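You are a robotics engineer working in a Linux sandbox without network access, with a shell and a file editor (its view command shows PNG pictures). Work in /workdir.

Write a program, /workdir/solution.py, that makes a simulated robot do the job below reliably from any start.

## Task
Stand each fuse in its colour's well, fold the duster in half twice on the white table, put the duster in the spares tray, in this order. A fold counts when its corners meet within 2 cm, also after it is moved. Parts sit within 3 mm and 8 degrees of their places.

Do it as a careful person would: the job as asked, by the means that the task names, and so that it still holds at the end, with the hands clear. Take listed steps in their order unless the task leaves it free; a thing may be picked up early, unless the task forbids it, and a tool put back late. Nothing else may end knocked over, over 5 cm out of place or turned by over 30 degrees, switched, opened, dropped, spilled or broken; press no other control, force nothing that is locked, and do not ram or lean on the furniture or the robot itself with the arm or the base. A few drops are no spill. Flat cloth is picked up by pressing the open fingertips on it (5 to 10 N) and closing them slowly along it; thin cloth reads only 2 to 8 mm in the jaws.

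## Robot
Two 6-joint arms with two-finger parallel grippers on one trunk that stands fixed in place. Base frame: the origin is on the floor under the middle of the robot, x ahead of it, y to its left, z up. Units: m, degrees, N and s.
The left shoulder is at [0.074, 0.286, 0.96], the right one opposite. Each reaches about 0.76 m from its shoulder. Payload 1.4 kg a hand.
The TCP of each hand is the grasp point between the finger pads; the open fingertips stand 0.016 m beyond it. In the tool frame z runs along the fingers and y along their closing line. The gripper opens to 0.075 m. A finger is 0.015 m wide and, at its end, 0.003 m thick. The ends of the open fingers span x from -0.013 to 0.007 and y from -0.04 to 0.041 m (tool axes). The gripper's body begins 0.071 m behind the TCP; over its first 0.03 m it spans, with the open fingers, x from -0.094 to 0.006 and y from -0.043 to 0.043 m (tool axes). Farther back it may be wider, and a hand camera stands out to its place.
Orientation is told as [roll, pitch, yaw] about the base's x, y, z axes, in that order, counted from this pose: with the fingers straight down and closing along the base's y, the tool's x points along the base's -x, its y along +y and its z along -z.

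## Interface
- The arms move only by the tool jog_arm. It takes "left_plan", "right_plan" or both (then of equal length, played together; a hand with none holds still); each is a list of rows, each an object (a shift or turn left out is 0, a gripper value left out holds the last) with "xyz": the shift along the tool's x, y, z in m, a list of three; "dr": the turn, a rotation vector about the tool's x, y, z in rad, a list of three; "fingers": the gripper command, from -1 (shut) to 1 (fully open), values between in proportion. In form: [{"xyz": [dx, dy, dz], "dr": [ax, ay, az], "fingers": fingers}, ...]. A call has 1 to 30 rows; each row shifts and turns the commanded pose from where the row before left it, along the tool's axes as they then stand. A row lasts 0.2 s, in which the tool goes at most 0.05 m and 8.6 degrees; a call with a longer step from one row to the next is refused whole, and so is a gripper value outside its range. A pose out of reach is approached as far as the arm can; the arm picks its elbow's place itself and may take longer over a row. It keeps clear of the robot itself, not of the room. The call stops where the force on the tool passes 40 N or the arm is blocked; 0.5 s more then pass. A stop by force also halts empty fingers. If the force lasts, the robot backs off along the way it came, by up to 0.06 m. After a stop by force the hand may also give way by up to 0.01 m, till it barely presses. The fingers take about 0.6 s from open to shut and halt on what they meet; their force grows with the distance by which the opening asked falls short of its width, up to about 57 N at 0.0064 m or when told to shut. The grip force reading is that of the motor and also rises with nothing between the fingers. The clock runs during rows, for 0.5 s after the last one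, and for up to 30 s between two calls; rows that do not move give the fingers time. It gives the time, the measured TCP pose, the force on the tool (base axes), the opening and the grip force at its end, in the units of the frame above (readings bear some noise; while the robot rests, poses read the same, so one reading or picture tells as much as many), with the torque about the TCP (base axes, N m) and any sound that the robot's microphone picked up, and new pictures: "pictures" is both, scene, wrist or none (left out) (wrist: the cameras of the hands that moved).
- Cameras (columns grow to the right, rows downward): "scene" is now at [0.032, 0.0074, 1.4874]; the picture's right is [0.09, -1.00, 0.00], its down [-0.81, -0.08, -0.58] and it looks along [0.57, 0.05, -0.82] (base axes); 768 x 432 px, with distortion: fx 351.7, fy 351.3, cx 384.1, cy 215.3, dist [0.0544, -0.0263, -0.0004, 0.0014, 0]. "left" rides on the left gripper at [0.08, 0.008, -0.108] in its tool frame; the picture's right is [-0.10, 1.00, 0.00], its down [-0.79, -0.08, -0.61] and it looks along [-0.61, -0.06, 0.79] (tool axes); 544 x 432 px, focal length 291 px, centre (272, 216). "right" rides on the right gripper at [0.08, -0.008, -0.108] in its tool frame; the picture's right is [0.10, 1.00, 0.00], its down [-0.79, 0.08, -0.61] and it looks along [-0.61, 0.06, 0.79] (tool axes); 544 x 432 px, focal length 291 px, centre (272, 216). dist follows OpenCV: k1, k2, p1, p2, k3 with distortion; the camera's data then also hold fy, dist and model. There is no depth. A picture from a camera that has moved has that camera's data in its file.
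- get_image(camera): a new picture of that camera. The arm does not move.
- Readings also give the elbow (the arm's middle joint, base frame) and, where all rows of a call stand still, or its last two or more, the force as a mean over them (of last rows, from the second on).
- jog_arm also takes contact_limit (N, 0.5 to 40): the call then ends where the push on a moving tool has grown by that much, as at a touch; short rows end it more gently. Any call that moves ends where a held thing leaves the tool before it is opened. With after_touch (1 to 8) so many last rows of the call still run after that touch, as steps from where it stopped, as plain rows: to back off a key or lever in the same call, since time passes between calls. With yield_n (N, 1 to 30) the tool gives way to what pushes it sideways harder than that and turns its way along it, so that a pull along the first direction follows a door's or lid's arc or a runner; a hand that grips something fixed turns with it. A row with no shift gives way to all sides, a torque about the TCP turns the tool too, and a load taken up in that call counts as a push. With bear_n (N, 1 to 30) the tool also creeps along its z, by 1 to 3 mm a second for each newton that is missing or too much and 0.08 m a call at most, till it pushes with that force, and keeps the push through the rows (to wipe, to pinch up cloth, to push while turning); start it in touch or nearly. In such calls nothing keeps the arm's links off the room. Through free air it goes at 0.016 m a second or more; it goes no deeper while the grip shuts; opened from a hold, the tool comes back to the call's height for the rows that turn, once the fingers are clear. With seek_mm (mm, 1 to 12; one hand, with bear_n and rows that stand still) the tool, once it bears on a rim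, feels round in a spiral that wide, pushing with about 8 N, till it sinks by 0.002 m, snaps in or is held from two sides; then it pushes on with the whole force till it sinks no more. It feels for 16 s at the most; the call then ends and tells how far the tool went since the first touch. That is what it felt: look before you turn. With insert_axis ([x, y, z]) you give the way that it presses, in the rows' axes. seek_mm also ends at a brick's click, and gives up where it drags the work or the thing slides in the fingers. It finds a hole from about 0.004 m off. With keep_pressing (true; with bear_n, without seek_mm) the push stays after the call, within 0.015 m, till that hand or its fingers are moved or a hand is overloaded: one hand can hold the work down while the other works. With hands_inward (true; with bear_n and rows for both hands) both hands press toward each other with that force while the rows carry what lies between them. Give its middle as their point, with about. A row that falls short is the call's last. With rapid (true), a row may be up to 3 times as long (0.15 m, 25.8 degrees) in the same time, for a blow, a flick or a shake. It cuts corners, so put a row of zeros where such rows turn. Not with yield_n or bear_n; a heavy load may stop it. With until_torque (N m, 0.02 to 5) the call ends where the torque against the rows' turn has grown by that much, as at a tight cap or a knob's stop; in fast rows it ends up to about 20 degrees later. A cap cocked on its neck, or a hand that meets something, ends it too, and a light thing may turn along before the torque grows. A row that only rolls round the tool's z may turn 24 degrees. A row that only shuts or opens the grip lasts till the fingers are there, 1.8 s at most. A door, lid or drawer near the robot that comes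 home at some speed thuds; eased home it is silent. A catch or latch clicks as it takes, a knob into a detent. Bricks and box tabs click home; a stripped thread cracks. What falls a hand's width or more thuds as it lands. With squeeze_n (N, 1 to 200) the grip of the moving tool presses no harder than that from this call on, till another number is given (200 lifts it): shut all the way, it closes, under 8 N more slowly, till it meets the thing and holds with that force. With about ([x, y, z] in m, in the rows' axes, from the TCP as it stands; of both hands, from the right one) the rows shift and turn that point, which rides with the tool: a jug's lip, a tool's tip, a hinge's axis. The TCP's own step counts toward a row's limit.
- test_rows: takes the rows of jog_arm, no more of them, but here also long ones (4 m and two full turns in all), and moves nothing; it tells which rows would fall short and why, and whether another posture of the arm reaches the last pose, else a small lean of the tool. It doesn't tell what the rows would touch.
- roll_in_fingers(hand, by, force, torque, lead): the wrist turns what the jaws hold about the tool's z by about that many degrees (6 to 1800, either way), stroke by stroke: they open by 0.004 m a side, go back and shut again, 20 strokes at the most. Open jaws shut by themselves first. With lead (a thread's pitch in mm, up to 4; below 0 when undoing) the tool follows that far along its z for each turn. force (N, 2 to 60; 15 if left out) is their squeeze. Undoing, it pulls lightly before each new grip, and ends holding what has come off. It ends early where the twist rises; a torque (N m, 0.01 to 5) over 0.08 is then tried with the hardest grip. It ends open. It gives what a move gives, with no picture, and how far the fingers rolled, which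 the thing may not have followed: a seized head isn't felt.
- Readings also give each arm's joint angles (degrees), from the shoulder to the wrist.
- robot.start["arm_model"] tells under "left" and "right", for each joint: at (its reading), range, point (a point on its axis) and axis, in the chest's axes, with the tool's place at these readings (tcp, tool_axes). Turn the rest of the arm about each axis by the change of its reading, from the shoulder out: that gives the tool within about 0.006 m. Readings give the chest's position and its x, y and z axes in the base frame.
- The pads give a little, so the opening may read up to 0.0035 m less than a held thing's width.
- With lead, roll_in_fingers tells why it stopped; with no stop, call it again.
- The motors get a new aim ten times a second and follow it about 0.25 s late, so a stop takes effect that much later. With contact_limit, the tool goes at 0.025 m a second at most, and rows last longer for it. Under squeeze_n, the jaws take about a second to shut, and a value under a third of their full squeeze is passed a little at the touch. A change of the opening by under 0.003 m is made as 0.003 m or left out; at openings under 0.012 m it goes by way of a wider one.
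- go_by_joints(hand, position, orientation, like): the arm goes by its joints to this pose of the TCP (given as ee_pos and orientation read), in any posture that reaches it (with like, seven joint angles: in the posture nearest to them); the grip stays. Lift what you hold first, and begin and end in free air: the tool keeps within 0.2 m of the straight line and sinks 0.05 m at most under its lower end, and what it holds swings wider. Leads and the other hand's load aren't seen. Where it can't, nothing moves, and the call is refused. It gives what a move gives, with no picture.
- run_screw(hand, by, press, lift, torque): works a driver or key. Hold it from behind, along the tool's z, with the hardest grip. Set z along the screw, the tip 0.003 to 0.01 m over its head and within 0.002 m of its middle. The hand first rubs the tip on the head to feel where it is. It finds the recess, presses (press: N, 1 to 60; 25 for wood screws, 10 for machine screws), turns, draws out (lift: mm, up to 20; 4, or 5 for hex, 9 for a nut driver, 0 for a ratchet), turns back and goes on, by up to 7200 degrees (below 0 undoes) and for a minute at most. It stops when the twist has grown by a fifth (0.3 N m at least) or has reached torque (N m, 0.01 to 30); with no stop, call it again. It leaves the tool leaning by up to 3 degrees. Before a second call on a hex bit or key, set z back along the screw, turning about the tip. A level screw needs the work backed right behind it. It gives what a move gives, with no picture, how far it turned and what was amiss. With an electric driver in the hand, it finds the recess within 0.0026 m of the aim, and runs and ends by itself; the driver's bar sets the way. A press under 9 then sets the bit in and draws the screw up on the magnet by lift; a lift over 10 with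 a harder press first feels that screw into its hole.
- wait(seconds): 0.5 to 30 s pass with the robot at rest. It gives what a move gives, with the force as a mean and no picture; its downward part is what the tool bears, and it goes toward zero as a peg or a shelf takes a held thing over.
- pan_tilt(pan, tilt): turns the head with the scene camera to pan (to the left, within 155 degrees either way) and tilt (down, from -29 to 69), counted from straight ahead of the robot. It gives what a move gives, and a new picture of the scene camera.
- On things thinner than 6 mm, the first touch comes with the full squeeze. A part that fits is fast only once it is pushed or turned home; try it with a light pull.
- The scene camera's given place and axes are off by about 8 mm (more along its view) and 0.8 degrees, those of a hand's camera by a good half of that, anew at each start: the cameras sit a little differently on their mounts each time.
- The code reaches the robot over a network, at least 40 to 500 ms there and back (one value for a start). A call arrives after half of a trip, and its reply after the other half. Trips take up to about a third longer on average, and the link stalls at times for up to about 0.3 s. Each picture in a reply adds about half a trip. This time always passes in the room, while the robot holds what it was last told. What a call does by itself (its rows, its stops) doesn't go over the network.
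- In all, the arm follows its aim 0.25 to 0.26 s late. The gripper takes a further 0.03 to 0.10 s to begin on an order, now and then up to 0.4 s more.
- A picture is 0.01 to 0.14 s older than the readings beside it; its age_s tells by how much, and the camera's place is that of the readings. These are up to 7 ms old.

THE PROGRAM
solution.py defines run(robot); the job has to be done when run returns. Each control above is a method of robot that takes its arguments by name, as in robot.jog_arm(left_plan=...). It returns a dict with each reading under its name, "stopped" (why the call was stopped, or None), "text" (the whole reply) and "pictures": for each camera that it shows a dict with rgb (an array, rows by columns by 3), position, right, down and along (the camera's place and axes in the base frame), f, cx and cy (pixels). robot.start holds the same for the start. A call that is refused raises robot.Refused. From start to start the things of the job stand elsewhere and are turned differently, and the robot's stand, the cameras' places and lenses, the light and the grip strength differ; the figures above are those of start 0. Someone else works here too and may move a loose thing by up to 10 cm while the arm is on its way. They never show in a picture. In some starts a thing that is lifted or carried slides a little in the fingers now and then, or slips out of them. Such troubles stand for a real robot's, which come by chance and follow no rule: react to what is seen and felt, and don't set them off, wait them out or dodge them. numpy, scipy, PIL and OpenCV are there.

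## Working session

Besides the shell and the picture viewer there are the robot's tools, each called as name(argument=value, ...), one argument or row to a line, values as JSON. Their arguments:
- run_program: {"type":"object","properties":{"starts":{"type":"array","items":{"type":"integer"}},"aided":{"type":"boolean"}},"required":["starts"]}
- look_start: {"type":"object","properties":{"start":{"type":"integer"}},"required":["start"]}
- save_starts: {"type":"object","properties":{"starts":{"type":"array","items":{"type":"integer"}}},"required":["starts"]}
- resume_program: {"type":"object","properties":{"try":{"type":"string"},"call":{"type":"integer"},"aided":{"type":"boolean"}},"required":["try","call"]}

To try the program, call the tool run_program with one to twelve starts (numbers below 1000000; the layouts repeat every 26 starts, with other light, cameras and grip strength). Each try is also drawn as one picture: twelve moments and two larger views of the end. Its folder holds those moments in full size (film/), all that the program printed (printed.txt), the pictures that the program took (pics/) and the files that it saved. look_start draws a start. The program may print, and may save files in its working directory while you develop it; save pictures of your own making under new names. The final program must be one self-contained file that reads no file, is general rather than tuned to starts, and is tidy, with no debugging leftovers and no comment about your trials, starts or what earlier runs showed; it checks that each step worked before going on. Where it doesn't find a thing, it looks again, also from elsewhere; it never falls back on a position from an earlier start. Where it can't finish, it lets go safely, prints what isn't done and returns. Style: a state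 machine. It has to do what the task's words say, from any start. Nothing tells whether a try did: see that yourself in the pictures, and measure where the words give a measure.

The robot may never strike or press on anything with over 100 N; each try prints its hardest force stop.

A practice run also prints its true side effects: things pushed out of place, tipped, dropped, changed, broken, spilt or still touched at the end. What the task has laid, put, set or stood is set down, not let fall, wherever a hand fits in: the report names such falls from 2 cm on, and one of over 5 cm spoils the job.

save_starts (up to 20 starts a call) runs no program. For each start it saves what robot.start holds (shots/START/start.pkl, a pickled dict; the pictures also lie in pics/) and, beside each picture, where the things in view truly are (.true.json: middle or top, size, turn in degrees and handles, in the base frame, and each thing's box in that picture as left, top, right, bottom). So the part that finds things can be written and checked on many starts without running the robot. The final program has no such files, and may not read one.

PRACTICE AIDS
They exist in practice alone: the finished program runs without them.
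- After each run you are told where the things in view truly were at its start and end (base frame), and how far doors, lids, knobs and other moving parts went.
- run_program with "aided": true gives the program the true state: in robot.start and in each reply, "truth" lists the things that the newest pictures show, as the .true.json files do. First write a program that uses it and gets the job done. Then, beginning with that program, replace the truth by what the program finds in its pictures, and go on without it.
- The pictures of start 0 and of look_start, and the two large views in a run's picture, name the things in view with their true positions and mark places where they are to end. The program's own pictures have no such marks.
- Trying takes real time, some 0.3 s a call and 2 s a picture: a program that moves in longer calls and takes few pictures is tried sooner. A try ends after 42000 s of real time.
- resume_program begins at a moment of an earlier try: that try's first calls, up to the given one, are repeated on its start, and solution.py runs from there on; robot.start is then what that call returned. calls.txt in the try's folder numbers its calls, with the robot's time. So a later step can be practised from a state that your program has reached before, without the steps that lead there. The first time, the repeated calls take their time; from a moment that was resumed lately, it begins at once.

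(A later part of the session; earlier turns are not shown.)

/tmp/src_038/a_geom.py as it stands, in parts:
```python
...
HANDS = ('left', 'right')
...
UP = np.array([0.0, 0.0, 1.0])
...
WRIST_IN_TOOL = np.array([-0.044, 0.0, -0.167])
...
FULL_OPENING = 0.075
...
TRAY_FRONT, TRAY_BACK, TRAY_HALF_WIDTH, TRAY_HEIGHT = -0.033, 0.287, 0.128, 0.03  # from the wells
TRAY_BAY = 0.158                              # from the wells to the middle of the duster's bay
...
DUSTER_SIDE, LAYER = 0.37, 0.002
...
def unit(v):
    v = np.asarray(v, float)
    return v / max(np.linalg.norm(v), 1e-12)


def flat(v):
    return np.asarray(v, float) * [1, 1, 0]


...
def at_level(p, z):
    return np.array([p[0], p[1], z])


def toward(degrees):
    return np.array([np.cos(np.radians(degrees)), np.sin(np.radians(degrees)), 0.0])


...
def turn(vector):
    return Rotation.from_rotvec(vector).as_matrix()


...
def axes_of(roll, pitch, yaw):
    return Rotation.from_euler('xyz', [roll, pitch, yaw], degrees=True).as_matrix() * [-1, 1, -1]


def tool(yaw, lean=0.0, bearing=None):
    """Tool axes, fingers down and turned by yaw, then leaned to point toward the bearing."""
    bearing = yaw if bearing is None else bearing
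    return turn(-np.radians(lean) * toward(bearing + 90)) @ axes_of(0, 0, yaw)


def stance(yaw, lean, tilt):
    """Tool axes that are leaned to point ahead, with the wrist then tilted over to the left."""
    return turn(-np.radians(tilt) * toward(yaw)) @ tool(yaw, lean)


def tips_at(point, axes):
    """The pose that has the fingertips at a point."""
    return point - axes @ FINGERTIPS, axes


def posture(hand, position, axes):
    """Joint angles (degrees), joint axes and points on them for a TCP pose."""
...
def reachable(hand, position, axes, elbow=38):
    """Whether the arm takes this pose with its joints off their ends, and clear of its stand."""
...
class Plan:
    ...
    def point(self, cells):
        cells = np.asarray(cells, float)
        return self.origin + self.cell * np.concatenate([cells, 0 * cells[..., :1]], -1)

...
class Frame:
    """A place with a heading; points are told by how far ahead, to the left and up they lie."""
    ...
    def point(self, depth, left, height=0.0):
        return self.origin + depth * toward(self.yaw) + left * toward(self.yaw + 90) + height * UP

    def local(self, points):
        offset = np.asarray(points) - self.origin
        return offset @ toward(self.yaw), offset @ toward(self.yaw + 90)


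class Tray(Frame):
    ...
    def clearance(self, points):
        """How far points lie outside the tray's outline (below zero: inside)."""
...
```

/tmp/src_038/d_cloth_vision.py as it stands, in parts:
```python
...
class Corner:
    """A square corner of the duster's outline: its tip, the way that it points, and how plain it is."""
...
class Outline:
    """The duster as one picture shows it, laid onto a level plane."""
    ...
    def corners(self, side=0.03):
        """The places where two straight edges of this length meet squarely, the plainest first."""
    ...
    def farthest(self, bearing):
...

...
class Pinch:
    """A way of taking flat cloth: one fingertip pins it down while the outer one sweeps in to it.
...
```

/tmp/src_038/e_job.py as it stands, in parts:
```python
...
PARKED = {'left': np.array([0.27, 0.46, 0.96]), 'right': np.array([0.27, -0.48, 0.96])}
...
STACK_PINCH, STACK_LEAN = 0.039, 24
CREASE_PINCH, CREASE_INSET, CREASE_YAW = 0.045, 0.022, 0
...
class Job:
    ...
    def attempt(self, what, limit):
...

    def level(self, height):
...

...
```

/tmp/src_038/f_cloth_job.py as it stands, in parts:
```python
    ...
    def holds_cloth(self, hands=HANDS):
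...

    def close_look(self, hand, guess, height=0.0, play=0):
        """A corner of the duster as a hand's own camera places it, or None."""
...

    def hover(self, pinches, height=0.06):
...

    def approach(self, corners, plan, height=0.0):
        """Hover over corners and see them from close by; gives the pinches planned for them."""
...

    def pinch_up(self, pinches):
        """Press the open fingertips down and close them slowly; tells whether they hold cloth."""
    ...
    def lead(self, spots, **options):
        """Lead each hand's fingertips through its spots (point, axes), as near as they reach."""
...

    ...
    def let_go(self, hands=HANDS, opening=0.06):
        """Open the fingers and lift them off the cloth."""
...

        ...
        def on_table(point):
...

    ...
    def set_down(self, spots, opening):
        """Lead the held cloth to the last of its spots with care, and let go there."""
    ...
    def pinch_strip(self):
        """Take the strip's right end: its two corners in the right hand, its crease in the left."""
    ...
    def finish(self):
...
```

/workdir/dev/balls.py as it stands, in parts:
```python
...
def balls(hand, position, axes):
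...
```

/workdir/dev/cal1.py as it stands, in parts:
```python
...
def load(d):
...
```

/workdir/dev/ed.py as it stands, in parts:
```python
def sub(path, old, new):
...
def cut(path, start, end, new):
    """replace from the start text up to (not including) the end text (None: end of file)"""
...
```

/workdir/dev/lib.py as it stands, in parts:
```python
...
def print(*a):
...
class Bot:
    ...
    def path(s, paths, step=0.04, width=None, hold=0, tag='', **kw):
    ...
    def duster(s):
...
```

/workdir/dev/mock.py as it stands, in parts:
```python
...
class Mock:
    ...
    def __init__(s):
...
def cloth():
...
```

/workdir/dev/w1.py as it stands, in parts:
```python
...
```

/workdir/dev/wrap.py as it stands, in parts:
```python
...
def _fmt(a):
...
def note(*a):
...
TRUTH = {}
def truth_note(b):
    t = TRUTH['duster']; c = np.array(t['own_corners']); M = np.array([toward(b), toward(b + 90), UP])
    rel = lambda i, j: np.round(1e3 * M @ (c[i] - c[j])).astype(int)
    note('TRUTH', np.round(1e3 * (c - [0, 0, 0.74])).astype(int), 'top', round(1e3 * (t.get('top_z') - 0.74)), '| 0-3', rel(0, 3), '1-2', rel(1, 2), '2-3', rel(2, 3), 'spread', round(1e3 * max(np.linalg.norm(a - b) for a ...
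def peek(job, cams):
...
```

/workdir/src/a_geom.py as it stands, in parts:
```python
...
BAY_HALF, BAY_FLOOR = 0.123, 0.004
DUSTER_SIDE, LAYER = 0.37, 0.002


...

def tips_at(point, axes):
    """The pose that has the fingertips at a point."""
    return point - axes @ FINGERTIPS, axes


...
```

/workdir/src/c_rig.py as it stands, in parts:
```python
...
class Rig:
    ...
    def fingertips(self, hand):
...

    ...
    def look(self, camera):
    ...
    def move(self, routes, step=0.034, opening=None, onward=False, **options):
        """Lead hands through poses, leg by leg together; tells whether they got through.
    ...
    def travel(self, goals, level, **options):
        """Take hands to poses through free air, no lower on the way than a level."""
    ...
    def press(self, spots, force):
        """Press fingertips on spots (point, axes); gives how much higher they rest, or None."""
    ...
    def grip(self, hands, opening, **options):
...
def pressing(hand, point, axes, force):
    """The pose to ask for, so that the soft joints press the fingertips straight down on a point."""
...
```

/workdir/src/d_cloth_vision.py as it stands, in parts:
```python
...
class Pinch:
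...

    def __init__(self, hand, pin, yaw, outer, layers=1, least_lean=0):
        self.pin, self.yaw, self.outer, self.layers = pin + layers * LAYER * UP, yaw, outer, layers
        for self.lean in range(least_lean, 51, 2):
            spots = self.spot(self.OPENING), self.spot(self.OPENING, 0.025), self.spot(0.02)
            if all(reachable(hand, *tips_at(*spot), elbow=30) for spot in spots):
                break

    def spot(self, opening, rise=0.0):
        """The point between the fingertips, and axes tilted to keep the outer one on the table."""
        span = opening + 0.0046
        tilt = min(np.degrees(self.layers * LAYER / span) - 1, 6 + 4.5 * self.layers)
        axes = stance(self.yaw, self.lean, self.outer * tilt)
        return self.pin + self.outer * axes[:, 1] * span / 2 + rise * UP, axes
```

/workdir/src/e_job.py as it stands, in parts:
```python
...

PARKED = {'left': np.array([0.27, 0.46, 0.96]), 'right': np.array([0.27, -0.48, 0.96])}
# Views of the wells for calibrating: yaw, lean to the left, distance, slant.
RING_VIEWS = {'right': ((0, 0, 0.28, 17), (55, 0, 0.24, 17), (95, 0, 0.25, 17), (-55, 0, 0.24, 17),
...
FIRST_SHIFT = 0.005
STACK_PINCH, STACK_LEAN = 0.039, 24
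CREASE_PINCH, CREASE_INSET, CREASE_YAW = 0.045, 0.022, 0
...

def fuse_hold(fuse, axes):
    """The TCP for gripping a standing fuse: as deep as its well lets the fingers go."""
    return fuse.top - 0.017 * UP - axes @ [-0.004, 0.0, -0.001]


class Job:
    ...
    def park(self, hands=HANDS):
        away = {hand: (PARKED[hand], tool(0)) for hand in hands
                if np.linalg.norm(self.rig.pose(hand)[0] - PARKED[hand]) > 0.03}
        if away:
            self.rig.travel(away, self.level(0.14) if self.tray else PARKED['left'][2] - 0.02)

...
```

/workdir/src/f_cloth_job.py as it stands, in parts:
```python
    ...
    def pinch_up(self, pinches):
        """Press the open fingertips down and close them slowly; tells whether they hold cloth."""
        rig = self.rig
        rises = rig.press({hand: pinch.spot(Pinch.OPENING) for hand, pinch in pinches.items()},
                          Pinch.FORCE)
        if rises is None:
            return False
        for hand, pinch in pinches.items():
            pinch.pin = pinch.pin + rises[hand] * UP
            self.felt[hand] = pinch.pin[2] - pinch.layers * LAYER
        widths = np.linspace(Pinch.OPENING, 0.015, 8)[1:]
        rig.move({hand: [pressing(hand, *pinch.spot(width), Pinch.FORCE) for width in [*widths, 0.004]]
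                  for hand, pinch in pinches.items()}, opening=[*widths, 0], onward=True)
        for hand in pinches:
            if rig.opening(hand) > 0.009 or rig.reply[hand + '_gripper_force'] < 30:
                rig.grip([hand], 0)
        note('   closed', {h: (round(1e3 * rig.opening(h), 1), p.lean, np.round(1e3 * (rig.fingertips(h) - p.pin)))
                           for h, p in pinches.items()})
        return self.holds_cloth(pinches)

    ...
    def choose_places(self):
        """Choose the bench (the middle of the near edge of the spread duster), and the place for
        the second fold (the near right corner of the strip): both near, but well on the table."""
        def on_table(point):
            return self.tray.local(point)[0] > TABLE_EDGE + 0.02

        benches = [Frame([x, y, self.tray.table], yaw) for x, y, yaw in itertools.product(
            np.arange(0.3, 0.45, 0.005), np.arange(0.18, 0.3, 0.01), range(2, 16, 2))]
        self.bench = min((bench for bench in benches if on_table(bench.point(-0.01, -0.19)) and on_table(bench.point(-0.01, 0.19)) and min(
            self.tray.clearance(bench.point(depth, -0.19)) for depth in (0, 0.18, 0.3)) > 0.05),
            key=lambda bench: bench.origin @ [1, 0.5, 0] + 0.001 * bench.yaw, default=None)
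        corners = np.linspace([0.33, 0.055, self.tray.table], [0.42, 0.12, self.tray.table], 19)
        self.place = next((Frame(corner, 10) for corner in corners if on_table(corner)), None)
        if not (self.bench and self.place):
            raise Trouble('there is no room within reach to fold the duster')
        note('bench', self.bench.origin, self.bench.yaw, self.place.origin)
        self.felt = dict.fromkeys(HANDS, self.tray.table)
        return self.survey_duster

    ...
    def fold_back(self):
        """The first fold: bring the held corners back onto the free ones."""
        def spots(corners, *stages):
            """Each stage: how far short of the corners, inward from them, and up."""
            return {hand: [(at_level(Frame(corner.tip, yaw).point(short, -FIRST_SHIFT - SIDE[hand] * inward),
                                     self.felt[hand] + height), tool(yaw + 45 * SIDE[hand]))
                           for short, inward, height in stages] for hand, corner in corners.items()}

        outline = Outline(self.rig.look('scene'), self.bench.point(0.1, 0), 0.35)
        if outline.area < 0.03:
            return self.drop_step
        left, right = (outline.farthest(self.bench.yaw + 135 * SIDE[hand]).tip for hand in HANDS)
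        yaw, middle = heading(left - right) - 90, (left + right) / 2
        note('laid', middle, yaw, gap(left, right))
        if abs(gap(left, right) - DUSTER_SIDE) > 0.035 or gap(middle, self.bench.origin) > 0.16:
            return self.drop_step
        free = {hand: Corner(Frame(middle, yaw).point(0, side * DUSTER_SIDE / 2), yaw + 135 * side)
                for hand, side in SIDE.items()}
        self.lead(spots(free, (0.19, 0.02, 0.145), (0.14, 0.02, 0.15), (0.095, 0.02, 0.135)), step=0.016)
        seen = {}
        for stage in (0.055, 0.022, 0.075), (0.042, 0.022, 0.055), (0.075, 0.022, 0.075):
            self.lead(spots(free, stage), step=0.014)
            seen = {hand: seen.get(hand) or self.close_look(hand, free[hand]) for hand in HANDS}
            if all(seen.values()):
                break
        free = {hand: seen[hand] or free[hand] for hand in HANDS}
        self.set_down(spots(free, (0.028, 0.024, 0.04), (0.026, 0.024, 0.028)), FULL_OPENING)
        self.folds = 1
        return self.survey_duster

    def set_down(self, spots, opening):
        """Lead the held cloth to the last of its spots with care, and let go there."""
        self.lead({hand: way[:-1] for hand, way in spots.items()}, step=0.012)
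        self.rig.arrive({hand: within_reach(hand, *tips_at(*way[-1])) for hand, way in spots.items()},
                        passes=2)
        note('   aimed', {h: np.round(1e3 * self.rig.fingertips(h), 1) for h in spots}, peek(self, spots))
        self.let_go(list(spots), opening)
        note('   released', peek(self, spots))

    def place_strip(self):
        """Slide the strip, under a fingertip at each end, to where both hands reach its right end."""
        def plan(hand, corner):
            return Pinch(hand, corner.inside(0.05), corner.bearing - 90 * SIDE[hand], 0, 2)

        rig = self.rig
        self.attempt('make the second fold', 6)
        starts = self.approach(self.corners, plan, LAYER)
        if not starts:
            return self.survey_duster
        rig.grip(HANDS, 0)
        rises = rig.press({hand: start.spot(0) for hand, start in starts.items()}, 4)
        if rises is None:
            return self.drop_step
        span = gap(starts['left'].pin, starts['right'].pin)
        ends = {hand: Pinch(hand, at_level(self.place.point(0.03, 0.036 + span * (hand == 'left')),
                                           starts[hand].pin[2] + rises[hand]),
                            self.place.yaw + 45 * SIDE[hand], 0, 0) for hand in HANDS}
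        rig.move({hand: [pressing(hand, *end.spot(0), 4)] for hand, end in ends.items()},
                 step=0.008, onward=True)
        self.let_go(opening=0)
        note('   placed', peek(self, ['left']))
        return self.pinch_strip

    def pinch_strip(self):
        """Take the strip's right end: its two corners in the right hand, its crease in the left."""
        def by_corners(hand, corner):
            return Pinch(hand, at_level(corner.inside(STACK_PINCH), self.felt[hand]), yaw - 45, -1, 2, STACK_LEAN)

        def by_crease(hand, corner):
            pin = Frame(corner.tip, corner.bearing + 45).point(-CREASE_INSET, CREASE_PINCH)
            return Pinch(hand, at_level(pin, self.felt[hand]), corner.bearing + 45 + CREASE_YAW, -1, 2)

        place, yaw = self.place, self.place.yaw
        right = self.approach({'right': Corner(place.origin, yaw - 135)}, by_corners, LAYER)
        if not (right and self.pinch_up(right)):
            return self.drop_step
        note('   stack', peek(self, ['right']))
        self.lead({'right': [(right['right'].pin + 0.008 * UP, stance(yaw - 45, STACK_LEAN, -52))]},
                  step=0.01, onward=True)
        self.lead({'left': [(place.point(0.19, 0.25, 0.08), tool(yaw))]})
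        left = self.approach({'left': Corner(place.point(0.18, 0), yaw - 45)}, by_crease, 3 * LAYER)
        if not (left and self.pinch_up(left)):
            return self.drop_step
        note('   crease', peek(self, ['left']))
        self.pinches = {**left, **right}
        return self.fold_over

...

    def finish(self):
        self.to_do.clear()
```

View /tmp/a.png

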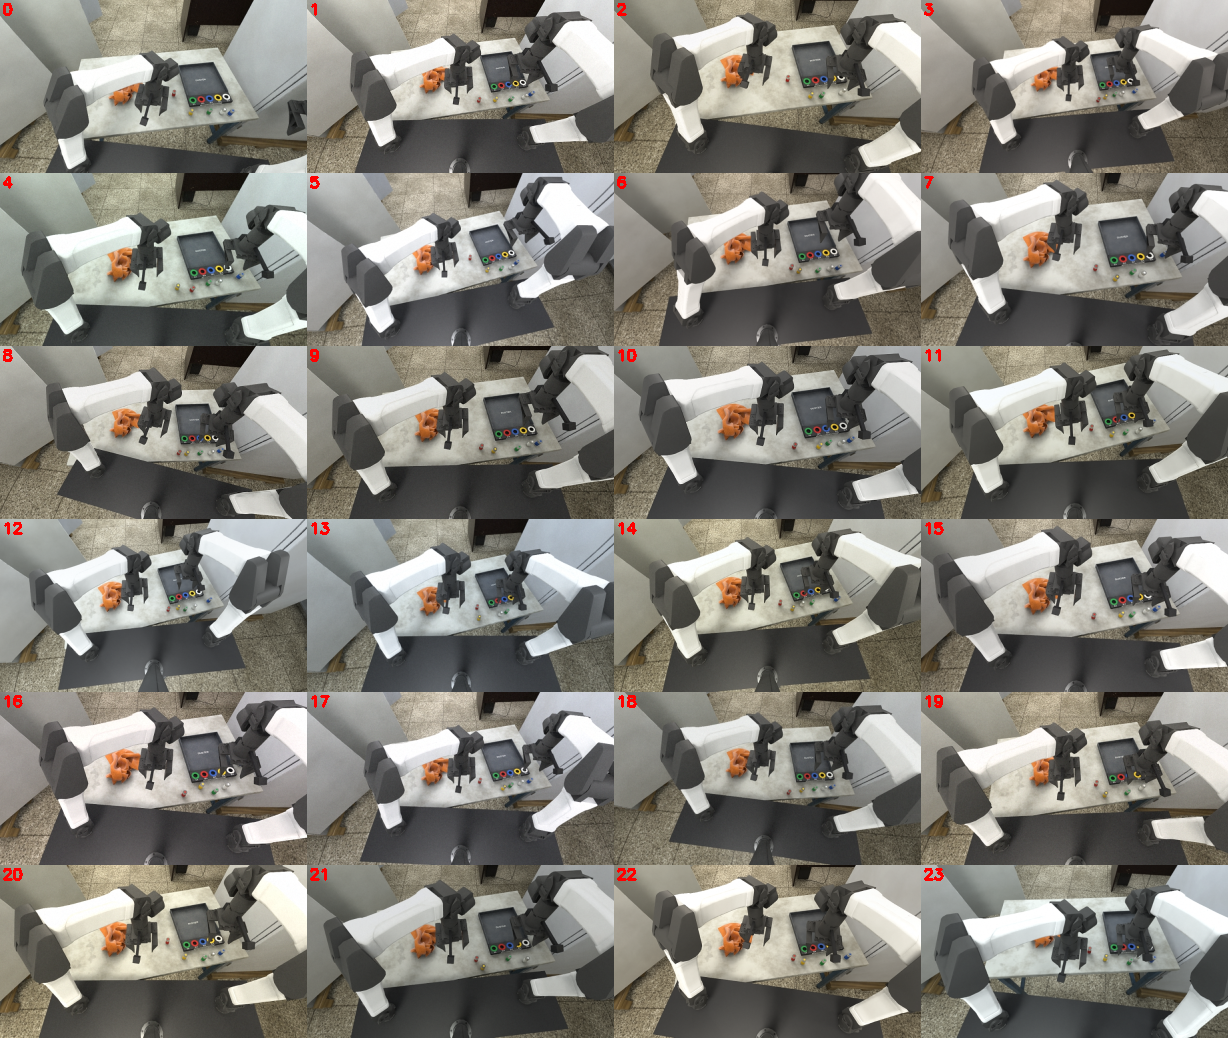

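```bash
cd /workdir && cat > /tmp/q.py <<'EOF'
import pickle,numpy as np,sys,json
sys.path.insert(0,'/workdir'); from solution import *
T=pickle.load(open('/workdir/dev/trays.pkl','rb')); print(type(T), T[0] if not hasattr(T[0],'origin') else '')
def tr(s):
    t=T[s%26]; return Frame(t[0],t[1]) if not hasattr(t,'origin') else t
for d,s in (('031_start34',34),('035_start70',70),('048_start71',71)):
    L=pickle.load(open(f'/workdir/runs/{d}/log.pkl','rb')); F=tr(s); k=0
    for n in L:
        r=L[n][2]
        if 'leant' not in r['text'] or 'right_ee_pos' not in r or L[n][0]!='jog_arm': continue
        k+=1
        if k>3: break
        for m in (n-1,n):
            r=L[m][2]
            p,a=np.array(r['right_ee_pos']),axes_of(*r['right_orientation']); q,_,P=posture('right',p,a)
            print(d,m,p.round(3),*[(w,np.round(F.local(P[i]),3).tolist(),round(P[i][2],2)) for w,i in (('elb',2),('kn',3),('wr',4))])
q,_,P=posture('right',PARKED['right'],tool(0)); q,_,Q=posture('left',PARKED['left'],tool(0))
for s in range(26):
    F=tr(s); d=json.load(open(f'/workdir/shots/{s}/pics/000_scene.true.json')); d=d if isinstance(d,list) else d['things']; t=[x for x in d if x['name']=='white table'][0]
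    st=pickle.load(open(f'/workdir/shots/{s}/start.pkl','rb')); S=posture('right',np.array(st['right_ee_pos']),axes_of(*st['right_orientation']))[2]
    print(s,F.origin[:2].round(2),round(F.yaw),'table',np.round(F.local(t['top']),3),round(t['yaw']+90-F.yaw,1),'parkR',np.round(F.local(P[3]),2),'parkL',np.round(F.local(Q[3]),2),'start',np.round(F.local(S[3]),2))
EOF
python /tmp/q.py | sed 's/np.float64//g'
```

```text
<class 'dict'> (array([ 0.488 , -0.2785,  0.7622]), 13.0)
031_start34 45 [ 0.419 -0.211  0.841] ('elb', [-0.189, 0.007], (1.17)) ('kn', [0.048, -0.003], (1.08)) ('wr', [0.046, -0.003], (1.01))
031_start34 46 [ 0.29  -0.443  0.945] ('elb', [-0.325, -0.031], (1.22)) ('kn', [-0.142, -0.2], (1.18)) ('wr', [-0.143, -0.199], (1.11))
031_start34 64 [ 0.44 -0.31  0.84] ('elb', [-0.185, -0.04], (1.16)) ('kn', [0.046, -0.106], (1.08)) ('wr', [0.042, -0.105], (1.0))
031_start34 65 [ 0.277 -0.441  0.958] ('elb', [-0.322, -0.035], (1.22)) ('kn', [-0.141, -0.208], (1.19)) ('wr', [-0.147, -0.202], (1.12))Traceback (most recent call last):
  File "/tmp/q.py", line 15, in <module>
    p,a=np.array(r['right_ee_pos']),axes_of(*r['right_orientation']); q,_,P=posture('right',p,a)
                 ~^^^^^^^^^^^^^^^^
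KeyError: 'right_ee_pos'
```

```bash
cd /workdir && sed -i "s/^            r=L\[m\]\[2\]/            r=L[m][2]\n            if 'right_ee_pos' not in r: continue/" /tmp/q.py && python /tmp/q.py | sed 's/np.float64//g' | tail -n +5 | awk 'NR<=14 || NR%2==1'; grep -B3 -A1 leant runs/031_start34/trace.txt | cut -c1-150 | head -20
```

```text
031_start34 65 [ 0.277 -0.441  0.958] ('elb', [-0.322, -0.035], (1.22)) ('kn', [-0.141, -0.208], (1.19)) ('wr', [-0.147, -0.202], (1.12))
031_start34 67 [ 0.344 -0.266  0.849] ('elb', [-0.274, -0.0], (1.21)) ('kn', [-0.055, -0.032], (1.09)) ('wr', [-0.052, -0.033], (1.02))
035_start70 126 [0.34  0.126 0.836] ('elb', [-0.173, 0.237], (1.1)) ('kn', [-0.009, 0.427], (1.08)) ('wr', [0.002, 0.44], (1.01))
035_start70 127 [0.332 0.166 0.782] ('elb', [-0.177, 0.28], (1.03)) ('kn', [-0.036, 0.488], (1.01)) ('wr', [-0.027, 0.501], (0.94))
035_start70 131 [0.337 0.167 0.796] ('elb', [-0.176, 0.278], (1.04)) ('kn', [-0.033, 0.485], (1.03)) ('wr', [-0.023, 0.5], (0.96))
048_start71 195 [ 0.54  -0.44   0.817] ('elb', [-0.119, -0.093], (1.01)) ('kn', [0.073, -0.253], (0.98)) ('wr', [0.07, -0.251], (0.9))
048_start71 196 [ 0.54  -0.441  0.817] ('elb', [-0.119, -0.093], (1.01)) ('kn', [0.073, -0.253], (0.98)) ('wr', [0.071, -0.251], (0.9))
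048_start71 196 [ 0.54  -0.441  0.817] ('elb', [-0.119, -0.093], (1.01)) ('kn', [0.073, -0.253], (0.98)) ('wr', [0.071, -0.251], (0.9))
048_start71 197 [ 0.539 -0.438  0.868] ('elb', [-0.127, -0.086], (1.05)) ('kn', [0.066, -0.247], (1.03)) ('wr', [0.066, -0.247], (0.95))
0 [ 0.49 -0.28] 13 table [0.164 0.299] 0.0 parkR [-0.21 -0.16] parkL [-0.    0.76] start [-0.26 -0.17]
1 [ 0.42 -0.34] 9 table [0.164 0.3  ] 0.0 parkR [-0.12 -0.12] parkL [0.02 0.81] start [-0.08  0.08]
2 [ 0.5  -0.26] 15 table [0.162 0.3  ] 0.0 parkR [-0.24 -0.17] parkL [0.01 0.74] start [-0.12  0.06]
3 [ 0.39 -0.32] 4 table [0.161 0.301] 0.0 parkR [-0.08 -0.15] parkL [-0.02  0.78] start [-0.03  0.07]
4 [ 0.41 -0.31] 12 table [0.161 0.3  ] 0.0 parkR [-0.13 -0.14] parkL [0.07 0.78] start [-0.05 -0.01]
5 [ 0.38 -0.36] 6 table [0.163 0.299] 0.0 parkR [-0.07 -0.11] parkL [0.02 0.82] start [-0.03  0.  ]
7 [ 0.44 -0.27] 15 table [0.16 0.3 ] 0.0 parkR [-0.17 -0.17] parkL [0.07 0.74] start [-0.05 -0.02]
9 [ 0.38 -0.34] 8 table [0.162 0.299] 0.0 parkR [-0.09 -0.13] parkL [0.04 0.8 ] start [-0.04  0.04]
11 [ 0.44 -0.32] 14 table [0.163 0.3  ] 0.0 parkR [-0.16 -0.12] parkL [0.06 0.79] start [-0.07  0.1 ]
13 [ 0.45 -0.32] 15 table [0.16  0.301] 0.0 parkR [-0.17 -0.12] parkL [0.07 0.79] start [-0.07  0.1 ]
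15 [ 0.43 -0.3 ] 15 table [0.161 0.3  ] 0.0 parkR [-0.15 -0.15] parkL [0.09 0.76] start [-0.08  0.05]
17 [ 0.44 -0.32] 14 table [0.16  0.301] 0.0 parkR [-0.16 -0.12] parkL [0.06 0.79] start [-0.05 -0.02]
19 [ 0.4  -0.35] 7 table [0.162 0.3  ] 0.0 parkR [-0.1  -0.12] parkL [0.01 0.81] start [-0.08  0.07]
21 [ 0.36 -0.35] 5 table [0.162 0.3  ] 0.0 parkR [-0.06 -0.12] parkL [0.02 0.81] start [-0.07  0.05]
23 [ 0.52 -0.28] 9 table [0.164 0.3  ] 0.0 parkR [-0.24 -0.16] parkL [-0.09  0.76] start [-0.11  0.11]
25 [ 0.39 -0.32] 8 table [0.159 0.3  ] 0.0 parkR [-0.1  -0.14] parkL [0.03 0.79] start [-0.05  0.01]
  lowered [0.1635 1.0965 -0.4231] (-0.3, -1, 1.5)
#43 t=81 withdraw
#45 t=84 survey_fuses
  #46 ! the right forearm leant on something, up to 18 N stops so far: 1 stopped in row 14 (right hand): the arm was blocked (forearm on something out
  #47 pic scene
--
  #63 ! stops so far: 1
  #64 ! stops so far: 1
#64 t=119 survey_fuses
  #65 ! the right forearm leant on something, up to 31 N stops so far: 1
  #66 pic scene
--
survey {'white', 'blue'} {yellow: [0.2912 -0.1318 0.7684], green: [0.3158 -0.211 0.7684], red: [0.2844 -0.085 0.7684]}
#66 t=122 choose_fuse
#66 t=122 approach_fuse
  #67 ! the right forearm leant on something, up to 27 N stops so far: 1
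  #68 pic right
--
  #81 ! stops so far: 1
  #82 ! stops so far: 1
```

```bash
cd /workdir && cat > /tmp/q.py <<'EOF'
import pickle,numpy as np,sys,json
sys.path.insert(0,'/workdir'); from solution import *
exec(open('/workdir/dev/balls.py').read())
def face(h,slope,roll):  # roll -90: pick side, +90: landed
    a=tool(h,90-slope); return turn(np.radians(-roll)*a[:,2])@a
print(np.abs(face(90,28,-90)-stance(0,0,-62)).max())
def ok(hand,p,a):
    pose=tips_at(np.array(p),a)
    if not reachable(hand,*pose,elbow=30): return False
    b=balls(hand,*pose)
    return bool(np.all((b[:,0]-b[:,3]>0.185)|(b[:,2]-b[:,3]>0.93)) and np.all((b[:,2]-b[:,3])[:13]>0.742))
for name,slope,roll,z in(('pick',28,-90,0.76),('land',28,90,0.76),('land',45,90,0.76),('land',40,65,0.76)):
    print(name,slope,roll)
    for x in (0.34,0.37,0.40,0.43,0.46):
        row=[]
        for y in (0,0.05,0.1,0.15,0.2,0.25):
            H=[h for h in range(-60,121,5) if ok('right',[x,y,z],face(h,slope,roll))]
            row.append(f'{H[0]:4d}..{H[-1]:<4d}' if H else '    -     ')
        print(x,*row)
EOF
python /tmp/q.py
```

```text
1.1102230246251565e-16
pick 28 -90
0.34   65..120    65..120    65..120    65..120    65..120    65..110 
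0.37   45..120    40..120    40..120    40..120    40..115    40..105 
0.4   30..120    30..120    25..115    25..110    25..105    25..100 
0.43   10..115    15..115    15..110    20..105    20..100    25..90  
0.46    5..110    10..105    15..105    15..100    20..95     20..85  
land 28 90
0.34     -          -        85..85     85..90     85..90     85..95  
0.37  -40..75     75..80     75..80     75..85     75..90     70..90  
0.4  -40..70    -25..75     60..80     60..85     60..85     60..90  
0.43  -35..70    -25..75    -15..80      5..80     35..85     55..90  
0.46  -35..65    -25..70    -15..75      0..80     30..85     35..85  
land 45 90
0.34  -50..-20   -35..75    -20..80     70..85     70..85     70..90  
0.37  -50..70    -35..75    -20..75     -5..80     45..85     45..85  
0.4  -45..65    -30..70    -15..75     -5..80     10..80     30..85  
0.43  -40..65    -25..70    -15..70      0..75     15..80     30..80  
0.46  -35..60    -25..65    -10..70      5..75     20..75     35..80  
land 40 65
0.34   75..90     75..95     70..100    70..105    70..110    65..110 
0.37  -45..90    -35..95    -20..100    -5..105     5..105    40..110 
0.4  -45..85    -30..90    -20..95     -5..100    10..105    25..105 
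0.43  -40..85    -30..90    -15..95     -5..100    10..100    30..105 
0.46  -35..85    -25..90    -15..95      0..95     15..100    35..100 
```

```bash
cd /workdir/dev && cat ed.py && python - <<'EOF'
from ed import *
sub('a', "DUSTER_SIDE, LAYER = 0.37, 0.002\n", "DUSTER_SIDE, LAYER, PRESSED_LAYER = 0.37, 0.002, 0.00075\n")
sub('a', '''def tips_at(point, axes):''', '''def sidelong(bearing, slope, roll):
    """Tool axes that point along a bearing, down a slope. Rolled by 90, they close upright."""
    axes = tool(bearing, 90 - slope)
    return turn(-np.radians(roll) * axes[:, 2]) @ axes


def tips_at(point, axes):''')
sub('d', '''    def __init__(self, hand, pin, yaw, outer, layers=1, least_lean=0):
        self.pin, self.yaw, self.outer, self.layers = pin + layers * LAYER * UP, yaw, outer, layers
        for self.lean in range(least_lean, 51, 2):''', '''    def __init__(self, hand, pin, yaw, outer, layers=1):
        self.thickness = layers * PRESSED_LAYER
        self.pin, self.yaw, self.outer = pin + self.thickness * UP, yaw, outer
        for self.lean in range(0, 51, 2):''')
sub('d', "tilt = min(np.degrees(self.layers * LAYER / span) - 1, 6 + 4.5 * self.layers)", "tilt = min(np.degrees((self.thickness + 0.00125) / span) - 1, 11)")
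sub('f', "pinch.pin[2] - pinch.layers * LAYER", "pinch.pin[2] - pinch.thickness")
sub('e', '''        away = {hand: (PARKED[hand], tool(0)) for hand in hands
                if np.linalg.norm(self.rig.pose(hand)[0] - PARKED[hand]) > 0.03}
        if away:
            self.rig.travel(away, self.level(0.14) if self.tray else PARKED['left'][2] - 0.02)''',
'''        """Take hands out of the head's view, but not beyond the ends of the table."""
        right = self.tray.origin[1] - 0.15 if self.tray else -0.38
        places = {'left': np.array([0.27, 0.46, 0.96]), 'right': np.array([0.27, max(right, -0.48), 0.96])}
        away = {hand: (places[hand], tool(0)) for hand in hands
                if np.linalg.norm(self.rig.pose(hand)[0] - places[hand]) > 0.03}
        if away:
            self.rig.travel(away, self.level(0.14) if self.tray else 0.94)''')
sub('e', "PARKED = {'left': np.array([0.27, 0.46, 0.96]), 'right': np.array([0.27, -0.48, 0.96])}\n", "")
cut('e', "STACK_PINCH, STACK_LEAN =", "\n\ndef fuse_hold", '''CREASE_PINCH, CREASE_INSET = 0.045, 0.022
RAISE, ENTRY, HOLD = (0.008, 0.05), (0.1, 0.035, 55), (0.032, 0.028, 28)
LANDING = {'left': (-0.026, -0.04), 'right': (0.028, -0.022)}
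LAND_Z, LAND_POSE = {'left': 0.034, 'right': 0.018}, (-12, 42, 85)
''')
cut('f', "        corners = np.linspace([0.33, 0.055", "        if not (self.bench and self.place)", '''        places = [Frame([x, y, self.tray.table], 15) for x, y in itertools.product(
            np.arange(0.385, 0.45, 0.005), np.arange(0.08, 0.15, 0.005))]
        self.place = next((place for place in places if self.tray.clearance(place.origin) > 0.2
                           and on_table(place.origin) and on_table(place.point(0, DUSTER_SIDE))), None)
''')
sub('f', "(0.19, 0.02, 0.145), (0.14, 0.02, 0.15), (0.095, 0.02, 0.135)", "(0.19, 0.02, 0.142), (0.14, 0.02, 0.146), (0.095, 0.02, 0.131)")
cut('f', "    def pinch_strip(self):", "    def finish(self):", '''    def scoop(self, way):
        """Slide the right hand's lower fingertip along the table, through spots (point, axes), and
        close on the cloth that has come to lie on it; tells whether there is any."""
        def jaws(point, axes, opening, rise):
            return point + axes[:, 1] * (opening + 0.0046) / 2 + rise * UP, axes

        rig, wide = self.rig, 0.048
        rig.travel({'right': tips_at(*jaws(*way[0], wide, 0.04))}, self.level(0.07), opening=wide)
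        rises = rig.press({'right': jaws(*way[0], wide, 0)}, 1)
        if rises is None:
            return False
        for spot in way[1:]:
            rig.move({'right': [pressing('right', *jaws(*spot, wide, rises['right']), 1)]}, step=0.006, onward=True)
            note('   slid', np.round(1e3 * (rig.fingertips('right') - jaws(*spot, wide, rises['right'])[0])), peek(self, ['right']))
        rig.move({'right': [tips_at(*jaws(*way[-1], width, rises['right'] + 0.003)) for width in (0.032, 0.02, 0.012)]},
                 opening=[0.03, 0.014, 0], onward=True)
        rig.grip(['right'], 0)
        note('   closed', {'right': (round(1e3 * rig.opening('right'), 1), 0)}, peek(self, ['right']), in_tool(self))
        return self.holds_cloth(['right'])

    def raise_end(self):
        """Pinch the strip's right end at its crease in the left hand, and raise it a little."""
        def plan(hand, corner):
            pin = Frame(corner.tip, corner.bearing + 45).point(-CREASE_INSET, CREASE_PINCH)
            return Pinch(hand, at_level(pin, self.felt[hand]), corner.bearing + 45, -1, 2)

        place = self.place
        self.lead({'left': [(place.point(0.1, 0.3, 0.1), tool(place.yaw)), (place.point(0.19, 0.25, 0.08), tool(place.yaw))],
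                   'right': [(place.point(0.02, 0, 0.11), sidelong(place.yaw + 40, 60, -70)),
                             (place.point(-0.005, -0.025, 0.07), sidelong(place.yaw + ENTRY[2], 35, -90))]})
        self.pinches = self.approach({'left': Corner(place.point(0.18, 0), place.yaw - 45)}, plan, 3 * LAYER)
        if not (self.pinches and self.pinch_up(self.pinches)):
            return self.drop_step
        pinch = self.pinches['left']
        self.lead({'left': [(Frame(pinch.pin, place.yaw).point(share * RAISE[0], 0, share * RAISE[1]), stance(place.yaw, pinch.lean, share * 30))
                            for share in (0.4, 1)]}, step=0.012, onward=True)
        return self.take_corners

    def take_corners(self):
        """Run a finger of the right hand under the raised end to its two corners, and take them."""
        place = self.place
        self.rig.grip(['right'], 0.048)
        corner = self.close_look('right', Corner(place.origin, place.yaw - 135), LAYER, 18)
        if not corner:
            return self.drop_step
        end = Frame(at_level(corner.tip, self.felt['right']), place.yaw)
        entry = end.local(self.rig.fingertips('left'))[0] - 0.17 + ENTRY[0]
        way = (entry, -0.015, ENTRY[2]), (entry, *ENTRY[1:]), HOLD
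        held = self.scoop([(end.point(depth, left), sidelong(place.yaw + by, 28, -90)) for depth, left, by in way])
        return self.fold_over if held else self.drop_step

    def fold_over(self):
        """The second fold: lift the right end, which draws the strip along, and turn it over."""
        def spots(origins, *stages):
            """Each stage: how far left and up, and the right hand's bearing, slope and roll."""
            return {hand: [(Frame(origins[hand], yaw).point(0, left, height),
                            stance(yaw, lean, 38) if hand == 'left' else sidelong(yaw + right[0], *right[1:]))
                           for left, height, right in stages] for hand in HANDS}

        def landings(corners):
            return {hand: at_level(Frame(corner.tip, yaw).point(*LANDING[hand]), self.felt[hand] + LAND_Z[hand])
                    for hand, corner in corners.items()}

        yaw, lean = self.place.yaw, self.pinches['left'].lean
        grips = {hand: at_level(self.rig.fingertips(hand), self.felt[hand]) for hand in HANDS}
        self.lead(spots(grips, (-0.02, 0.05, (HOLD[2], 32, -75)), (-0.11, 0.085, (15, 35, -45)),
                        (-0.16, 0.135, (5, 35, -20)), (-0.19, 0.155, (0, 35, -10))), step=0.014, onward=True)
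        outline = Outline(self.rig.look('scene'), self.place.point(0.1, 0), 0.25)
        if outline.area < 0.012 or not self.holds_cloth():
            return self.drop_step
        stack = outline.farthest(yaw + 135)
        note('   stack', stack.tip, in_tool(self))
        fixed = {'right': stack, 'left': Corner(Frame(stack.tip, yaw).point(0.18, 0), yaw + 45)}
        self.lead(spots(landings(fixed), (-0.12, 0.12, (-4, 38, 30))), step=0.014)
        seen = {}
        for left, height in (-0.055, 0.075), (-0.03, 0.045), (-0.075, 0.09):
            self.lead(spots(landings(fixed), (left, height, (-8, 40, 60))), step=0.014)
            seen = {hand: seen.get(hand) or self.close_look(hand, fixed[hand], 2 * LAYER) for hand in HANDS}
            if all(seen.values()):
                break
        fixed = {hand: seen[hand] or fixed[hand] for hand in HANDS}
        self.set_down(spots(landings(fixed), (-0.006, 0.014, LAND_POSE), (0, 0, LAND_POSE)))
        note('   landed', in_tool(self))
        self.let_go(['left'])
        self.slip_out()
        self.folds = 2
        return self.survey_duster

    def slip_out(self):
        """Open the right hand a little, and draw its lower finger out from under the cloth."""
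        rig = self.rig
        rig.grip(['right'], 0.022)
        tips, axes = rig.fingertips('right'), rig.pose('right')[1]
        back = unit(flat(WRIST_IN_TOOL @ axes.T))
        rig.move({'right': [tips_at(tips + out * back + rise * UP, turn(np.radians(steeper) * np.cross(back, UP)) @ axes)
                            for out, rise, steeper in ((0.025, 0.004, 8), (0.045, 0.014, 18), (0.05, 0.06, 24))]},
                 step=0.008, onward=True)
        note('   released', peek(self, ['right']))

    def place_square(self):
        """Slide the folded duster, under the open fingertips, into line with the tray's bay."""
        rig, tray = self.rig, self.tray
        self.attempt('put the duster in the tray', 5)
        goal = Frame(tray.point(TRAY_BAY - 0.11, TRAY_HALF_WIDTH + 0.18), tray.yaw)
        start, end = (Pinch('right', at_level(frame.point(0.06, 0.08), self.felt['right']), frame.yaw + 15, 0, 4)
                      for frame in (self.duster, goal))
        start.lean = end.lean = max(start.lean, end.lean)
        self.hover({'right': start}, 0.03)
        rises = rig.press({'right': start.spot(Pinch.OPENING)}, 4)
        if rises is None:
            return self.drop_step
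        rig.move({'right': [pressing('right', *end.spot(Pinch.OPENING, rises['right']), 4)]}, step=0.012, onward=True)
        self.let_go(['right'], Pinch.OPENING)
        self.duster = goal
        note('   placed', peek(self, ['right']))
        return self.take_square

    def take_square(self):
        """Take the folded duster by its right edge, which is the second crease."""
        self.hover({'right': Pinch('right', self.duster.point(0.02, 0.02), self.duster.yaw, 0)})
        corner = self.close_look('right', Corner(self.duster.origin, self.duster.yaw - 135), 2 * LAYER, 18)
        if not corner:
            return self.survey_duster
        square = Frame(at_level(corner.tip, self.felt['right']), corner.bearing + 135)
        way = [square.point(0.088, left) for left in (-0.018, 0.04)]
        axes = self.from_the_right([point + rise * UP for point in way for rise in (0.02, 0.07)], 28)
        return self.stow if self.scoop([(point, axes) for point in way]) else self.drop_step

    def from_the_right(self, points, slope):
        """Upright-closing axes that point as far to the left as lets the right hand reach points."""
        for by in range(60, 0, -5):
            axes = sidelong(self.tray.yaw + by, slope, -90)
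            if all(reachable('right', *tips_at(point, axes), elbow=30) for point in points):
                break
        note('   by', by)
        return axes

    def stow(self):
        """Draw the duster along the table, over the tray's rim and into its bay."""
        depth, first = self.tray.local(self.rig.fingertips('right'))
        way = [at_level(self.tray.point(np.interp(left, (0.15, first), (TRAY_BAY - 0.005, depth)), left), self.felt['right'] + height)
               for left, height in ((first - 0.02, 0.03), (0.17, 0.065), (0.1, 0.065), (0, 0.05), (-0.055, 0.034), (-0.06, 0.026))]
        axes = self.from_the_right(way, 38)
        self.lead({'right': [(point, axes) for point in way[:3]]}, step=0.01, onward=True)
        if not self.holds_cloth(['right']):
            return self.drop_step
        self.set_down({'right': [(point, axes) for point in way[3:]]})
        self.slip_out()
        return self.survey_duster

''')
sub('f', '''    def set_down(self, spots, opening):
        """Lead the held cloth to the last of its spots with care, and let go there."""''', '''    def set_down(self, spots):
        """Lead the held cloth through its spots, and to the last of them with care."""''')
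sub('f', '''        self.let_go(list(spots), opening)
        note('   released', peek(self, spots))
''', '')
sub('f', "(0.026, 0.024, 0.028)), FULL_OPENING)\n", "(0.026, 0.024, 0.028)))\n        self.let_go(opening=FULL_OPENING)\n")
sub('f', "return self.pinch_strip", "return self.raise_end")
w=open('wrap.py').read()
w=w.replace("def truth_note(b):\n    t = TRUTH['duster']; c","def in_tool(job):\n    if 'duster' not in TRUTH: return ''\n    c = np.array(TRUTH['duster']['own_corners']); b = job.place.yaw; M = np.array([toward(b), toward(b + 90), UP])\n    return 'rel tips ' + _fmt(np.round(1e3 * (c[1:3] - job.rig.fingertips('right')) @ M.T))\nLAST = [None]\ndef truth_note(b):\n    if LAST[0] == TRUTH['duster']['own_corners']: return\n    LAST[0] = TRUTH['duster']['own_corners']\n    t = TRUTH['duster']; c")
open('wrap.py','w').write(w)
w=open('w1.py').read()
w=w[:w.index('TABLE')]+"TABLE = [dict(), dict(RAISE=(0.012, 0.07)), dict(ENTRY=(0.09, 0.04, 70))]\n"
open('w1.py','w').write(w)
EOF
cat mock.py
```

```text
def sub(path, old, new):
    path = path if '/' in path else __import__('glob').glob(f'/workdir/src/{path}_*.py')[0]
    s = open(path).read(); assert s.count(old) == 1, (path, old[:60], s.count(old)); open(path, 'w').write(s.replace(old, new))
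def cut(path, start, end, new):
    """replace from the start text up to (not including) the end text (None: end of file)"""
    path = path if '/' in path else __import__('glob').glob(f'/workdir/src/{path}_*.py')[0]
    s = open(path).read(); assert s.count(start) == 1, (start, s.count(start)); i = s.index(start); j = len(s) if end is None else s.index(end, i + 1)
    open(path, 'w').write(s[:i] + new + s[j:])
"""Kinematic mock with a crude renderer: smoke test of solution.py (fuse part)."""
import sys,os,json,pickle
os.makedirs('/tmp/mock',exist_ok=True); os.chdir('/tmp/mock'); os.system('rm -f *')
exec(open('/workdir/solution.py').read())
S=int(sys.argv[1]); st=pickle.load(open(f'/workdir/shots/{S}/start.pkl','rb'))
T={t['name']:t for c in ('left','right','scene') for t in json.load(open(f'/workdir/shots/{S}/pics/000_{c}.true.json'))['things']}
tt=T['spares tray']; yaw=tt['yaw']+90
TR=Tray(at_level((np.array(tt['top'])-0.158*toward(yaw)) if 'top' in tt else np.array(tt['centre'])-0.127*toward(yaw),0.7622),yaw,COLOURS)
RGB=dict(green=(60,170,80),red=(210,55,55),blue=(65,110,230),yellow=(235,200,40),white=(235,235,235))
class Mock:
    class Refused(Exception): pass
    def __init__(s):
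        s.p={h:np.array(st[h+'_ee_pos']) for h in HANDS}; s.R={h:axes_of(*st[h+'_orientation']) for h in HANDS}; s.w={h:0.075 for h in HANDS}; s.t=0; s.held=None; s.c={h:(s.p[h],s.R[h]) for h in HANDS}; s.a={}
        s.cam={h:((np.array(st['pictures'][h]['position'])-s.p[h])@s.R[h], s.R[h].T@View(st['pictures'][h]).axes) for h in HANDS}
        s.F={c:Fuse(c,T[c+' spare fuse']['centre']) for c in COLOURS}; s.start=s.reply()
    def reply(s,**k):
        r={'clock':s.t,'stopped':None,'text':'','head pan, tilt':[0,55],**k}
        for h in HANDS: r.update({h+'_ee_pos':s.p[h].tolist(),h+'_orientation':Rotation.from_matrix(s.R[h]*[-1,1,-1]).as_euler('xyz',True).tolist(),h+'_grip_width':s.w[h],h+'_wrist_force':[0,0,0],h+'_gripper_force':40})
        return r
    def pan_tilt(s,**k): return s.reply()
    def wait(s,**k): return s.reply()
    def jog_arm(s,**k):
        least=1
        for i,h in itertools.product(range(31),HANDS):
            rows=k.get(h+'_plan',[]); assert len(rows)<=30
            if h=='left' and 0<i<=max(len(k.get(g+'_plan',[])) for g in HANDS): least=min(least,clearance(*[(s.p[g],s.R[g]) for g in HANDS]))
            if i==30 and h=='left' and least<0.06: note('   CLEARANCE',round(1e3*least))
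            for row in rows[i:i+1]:
                d,w=np.array(row.get('xyz',[0,0,0])),np.array(row.get('dr',[0,0,0])); assert np.linalg.norm(d)<=0.05 and np.linalg.norm(w)<0.15
                cp,cR=s.c[h]; s.c[h]=cp+cR@d,cR@turn(w); s.t+=0.2; q=np.radians(posture(h,*s.c[h])[0])
                s.a[h]=np.clip(s.a.get(h,q),q-1.15*Rig.PLAY,q+1.15*Rig.PLAY); s.p[h],s.R[h]=jointed(h,*s.c[h],s.a[h]-q)
                tip=s.p[h]+s.R[h]@[0.002,0,0.016]
                if tip[2]<0.741:
                    _,J,P=posture(h,s.p[h],s.R[h]); lever=np.cross(J,tip-P)@UP; dq=lever/np.array([80,80,80,40,10,10.]); s.p[h],s.R[h]=jointed(h,s.p[h],s.R[h],dq*(0.741-tip[2])/(dq@lever))
                if not reachable(h,s.p[h],s.R[h],20): note('   unreachable',h,s.p[h],posture(h,s.p[h],s.R[h])[0].round())
                if 'fingers' in row:
                    s.w[h]=(row['fingers']+1)*0.0375
                    near=[f for f in s.F.values() if np.linalg.norm(f.top-s.p[h])<0.03]
                    if h=='right':
                        if s.w[h]<0.022 and near: f=near[0]; s.w[h]=0.021; s.held=(f.colour,(f.middle-s.p[h])@s.R[h],f.axis@s.R[h])
                        elif s.held: s.F[s.held[0]]=Fuse(s.held[0],at_level(s.F[s.held[0]].middle,0.773)); s.held=None
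                if CLOTH and s.w[h]<0.004: s.w[h]=0.004
                if h=='right' and s.held: s.F[s.held[0]]=Fuse(s.held[0],s.p[h]+s.R[h]@s.held[1],s.R[h]@s.held[2])
        return s.reply()
    def get_image(s,camera):
        pic=dict(st['pictures'][camera])
        if camera!='scene':
            A=s.R[camera]@s.cam[camera][1]; pic.update(position=s.p[camera]+s.R[camera]@s.cam[camera][0],right=A[:,0],down=A[:,1],along=A[:,2])
        v=View(pic); Z=3; im=np.full((v.rgb.shape[0]*Z,v.rgb.shape[1]*Z,3),185,np.uint8)
        def poly(P,c):
            if (((P-v.position)@v.axes)[:,2]>0.01).all(): cv2.fillConvexPoly(im,cv2.convexHull(np.int32((v.project(P)*Z+1)*16)),c,8,4)
        poly(np.array([TR.point(a,b,WELL_TOP) for a in (-.033,.287) for b in (-.128,.128)]),(65,65,72))
        for c in COLOURS: poly(TR.well(c)+circle(RING_RADIUS)[0],RGB[c]); poly(TR.well(c)+circle(WELL_RADIUS)[0],(20,20,20))
        for f in sorted(s.F.values(),key=lambda f:-np.linalg.norm(f.middle-v.position)):
            sp=f.spokes(v,np.linspace(0,6.283,30)); low=max(-0.029,0.7622-f.middle[2]) if TR.clearance(f.middle)<0 else -0.029
            for a,b,c in ((-0.029,-0.017,(120,)*3),(-0.017,0.017,RGB[f.colour]),(0.017,0.029,(120,)*3),(0.029,0.029,(150,)*3)):
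                if b>low: poly(np.concatenate([f.middle+z*f.axis+FUSE_RADIUS*sp for z in (max(a,low),b)]),c)
            poly(f.top+FUSE_DOT*sp,RGB[f.colour])
        if CLOTH:
            P=cloth(); [poly(np.array([P[0]+(P[1]-P[0])*(i+a)/8+(P[3]-P[0])*(j+b)/8 for a in (0,1) for b in (0,1)]),(235,130,40)) for i in range(8) for j in range(8)]; TRUTH['duster']=dict(own_corners=P.tolist(),top_z=0.75)
        if camera!='scene':
            for side in (-1,1): poly(s.p[camera]+np.array([[.0046,side*(s.w[camera]/2+.0023),.0158],[0.0046,side*s.w[camera]/2,-.05],[0.0046,side*(s.w[camera]/2+.03),-.05]])@s.R[camera].T,(35,35,35))
        pic['rgb']=cv2.resize(im,None,fx=1/Z,fy=1/Z,interpolation=cv2.INTER_AREA)
        return s.reply(pictures={camera:pic})
CLOTH=len(sys.argv)>2
_init=Job.__init__
def init(self,robot): global JOB; JOB=self; _init(self,robot)
Job.__init__=init
def cloth():
    states=[l.split()[1] for l in open('states.txt')]
    def rect(F,d,r,l,n=0): return np.array([F.point(x,y) for x,y in ((n,l),(n,r),(d,r),(d,l))])
    if 'stow' in states: return rect(JOB.tray,0.25,-0.09,0.09,0.065)
    if 'pinch_square' in states: return rect(JOB.duster,0.185,0,0.185)
    if 'fold_over' in states: return rect(JOB.place,0.18,0.025,0.21)
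    if 'pinch_strip' in states: return rect(JOB.place,0.18,0,0.37)
    if 'fold_back' in states: return rect(JOB.bench,0.22,-0.185,0.185,0.04)
    if 'spread' in states: return rect(JOB.bench,0.39,-0.165,0.205,0.02)
    o=TR.point(0.13,0.51); R=turn(np.radians(TR.yaw-9)*UP)
    return np.array([o+R@[x,y,0] for x,y in ((0.104,0.122),(-0.12,-0.01),(-0.016,-0.102),(0.2,-0.045))])
exec(open('/workdir/dev/balls.py').read())
t=time.time(); run(Mock()); print('time',time.time()-t)
```

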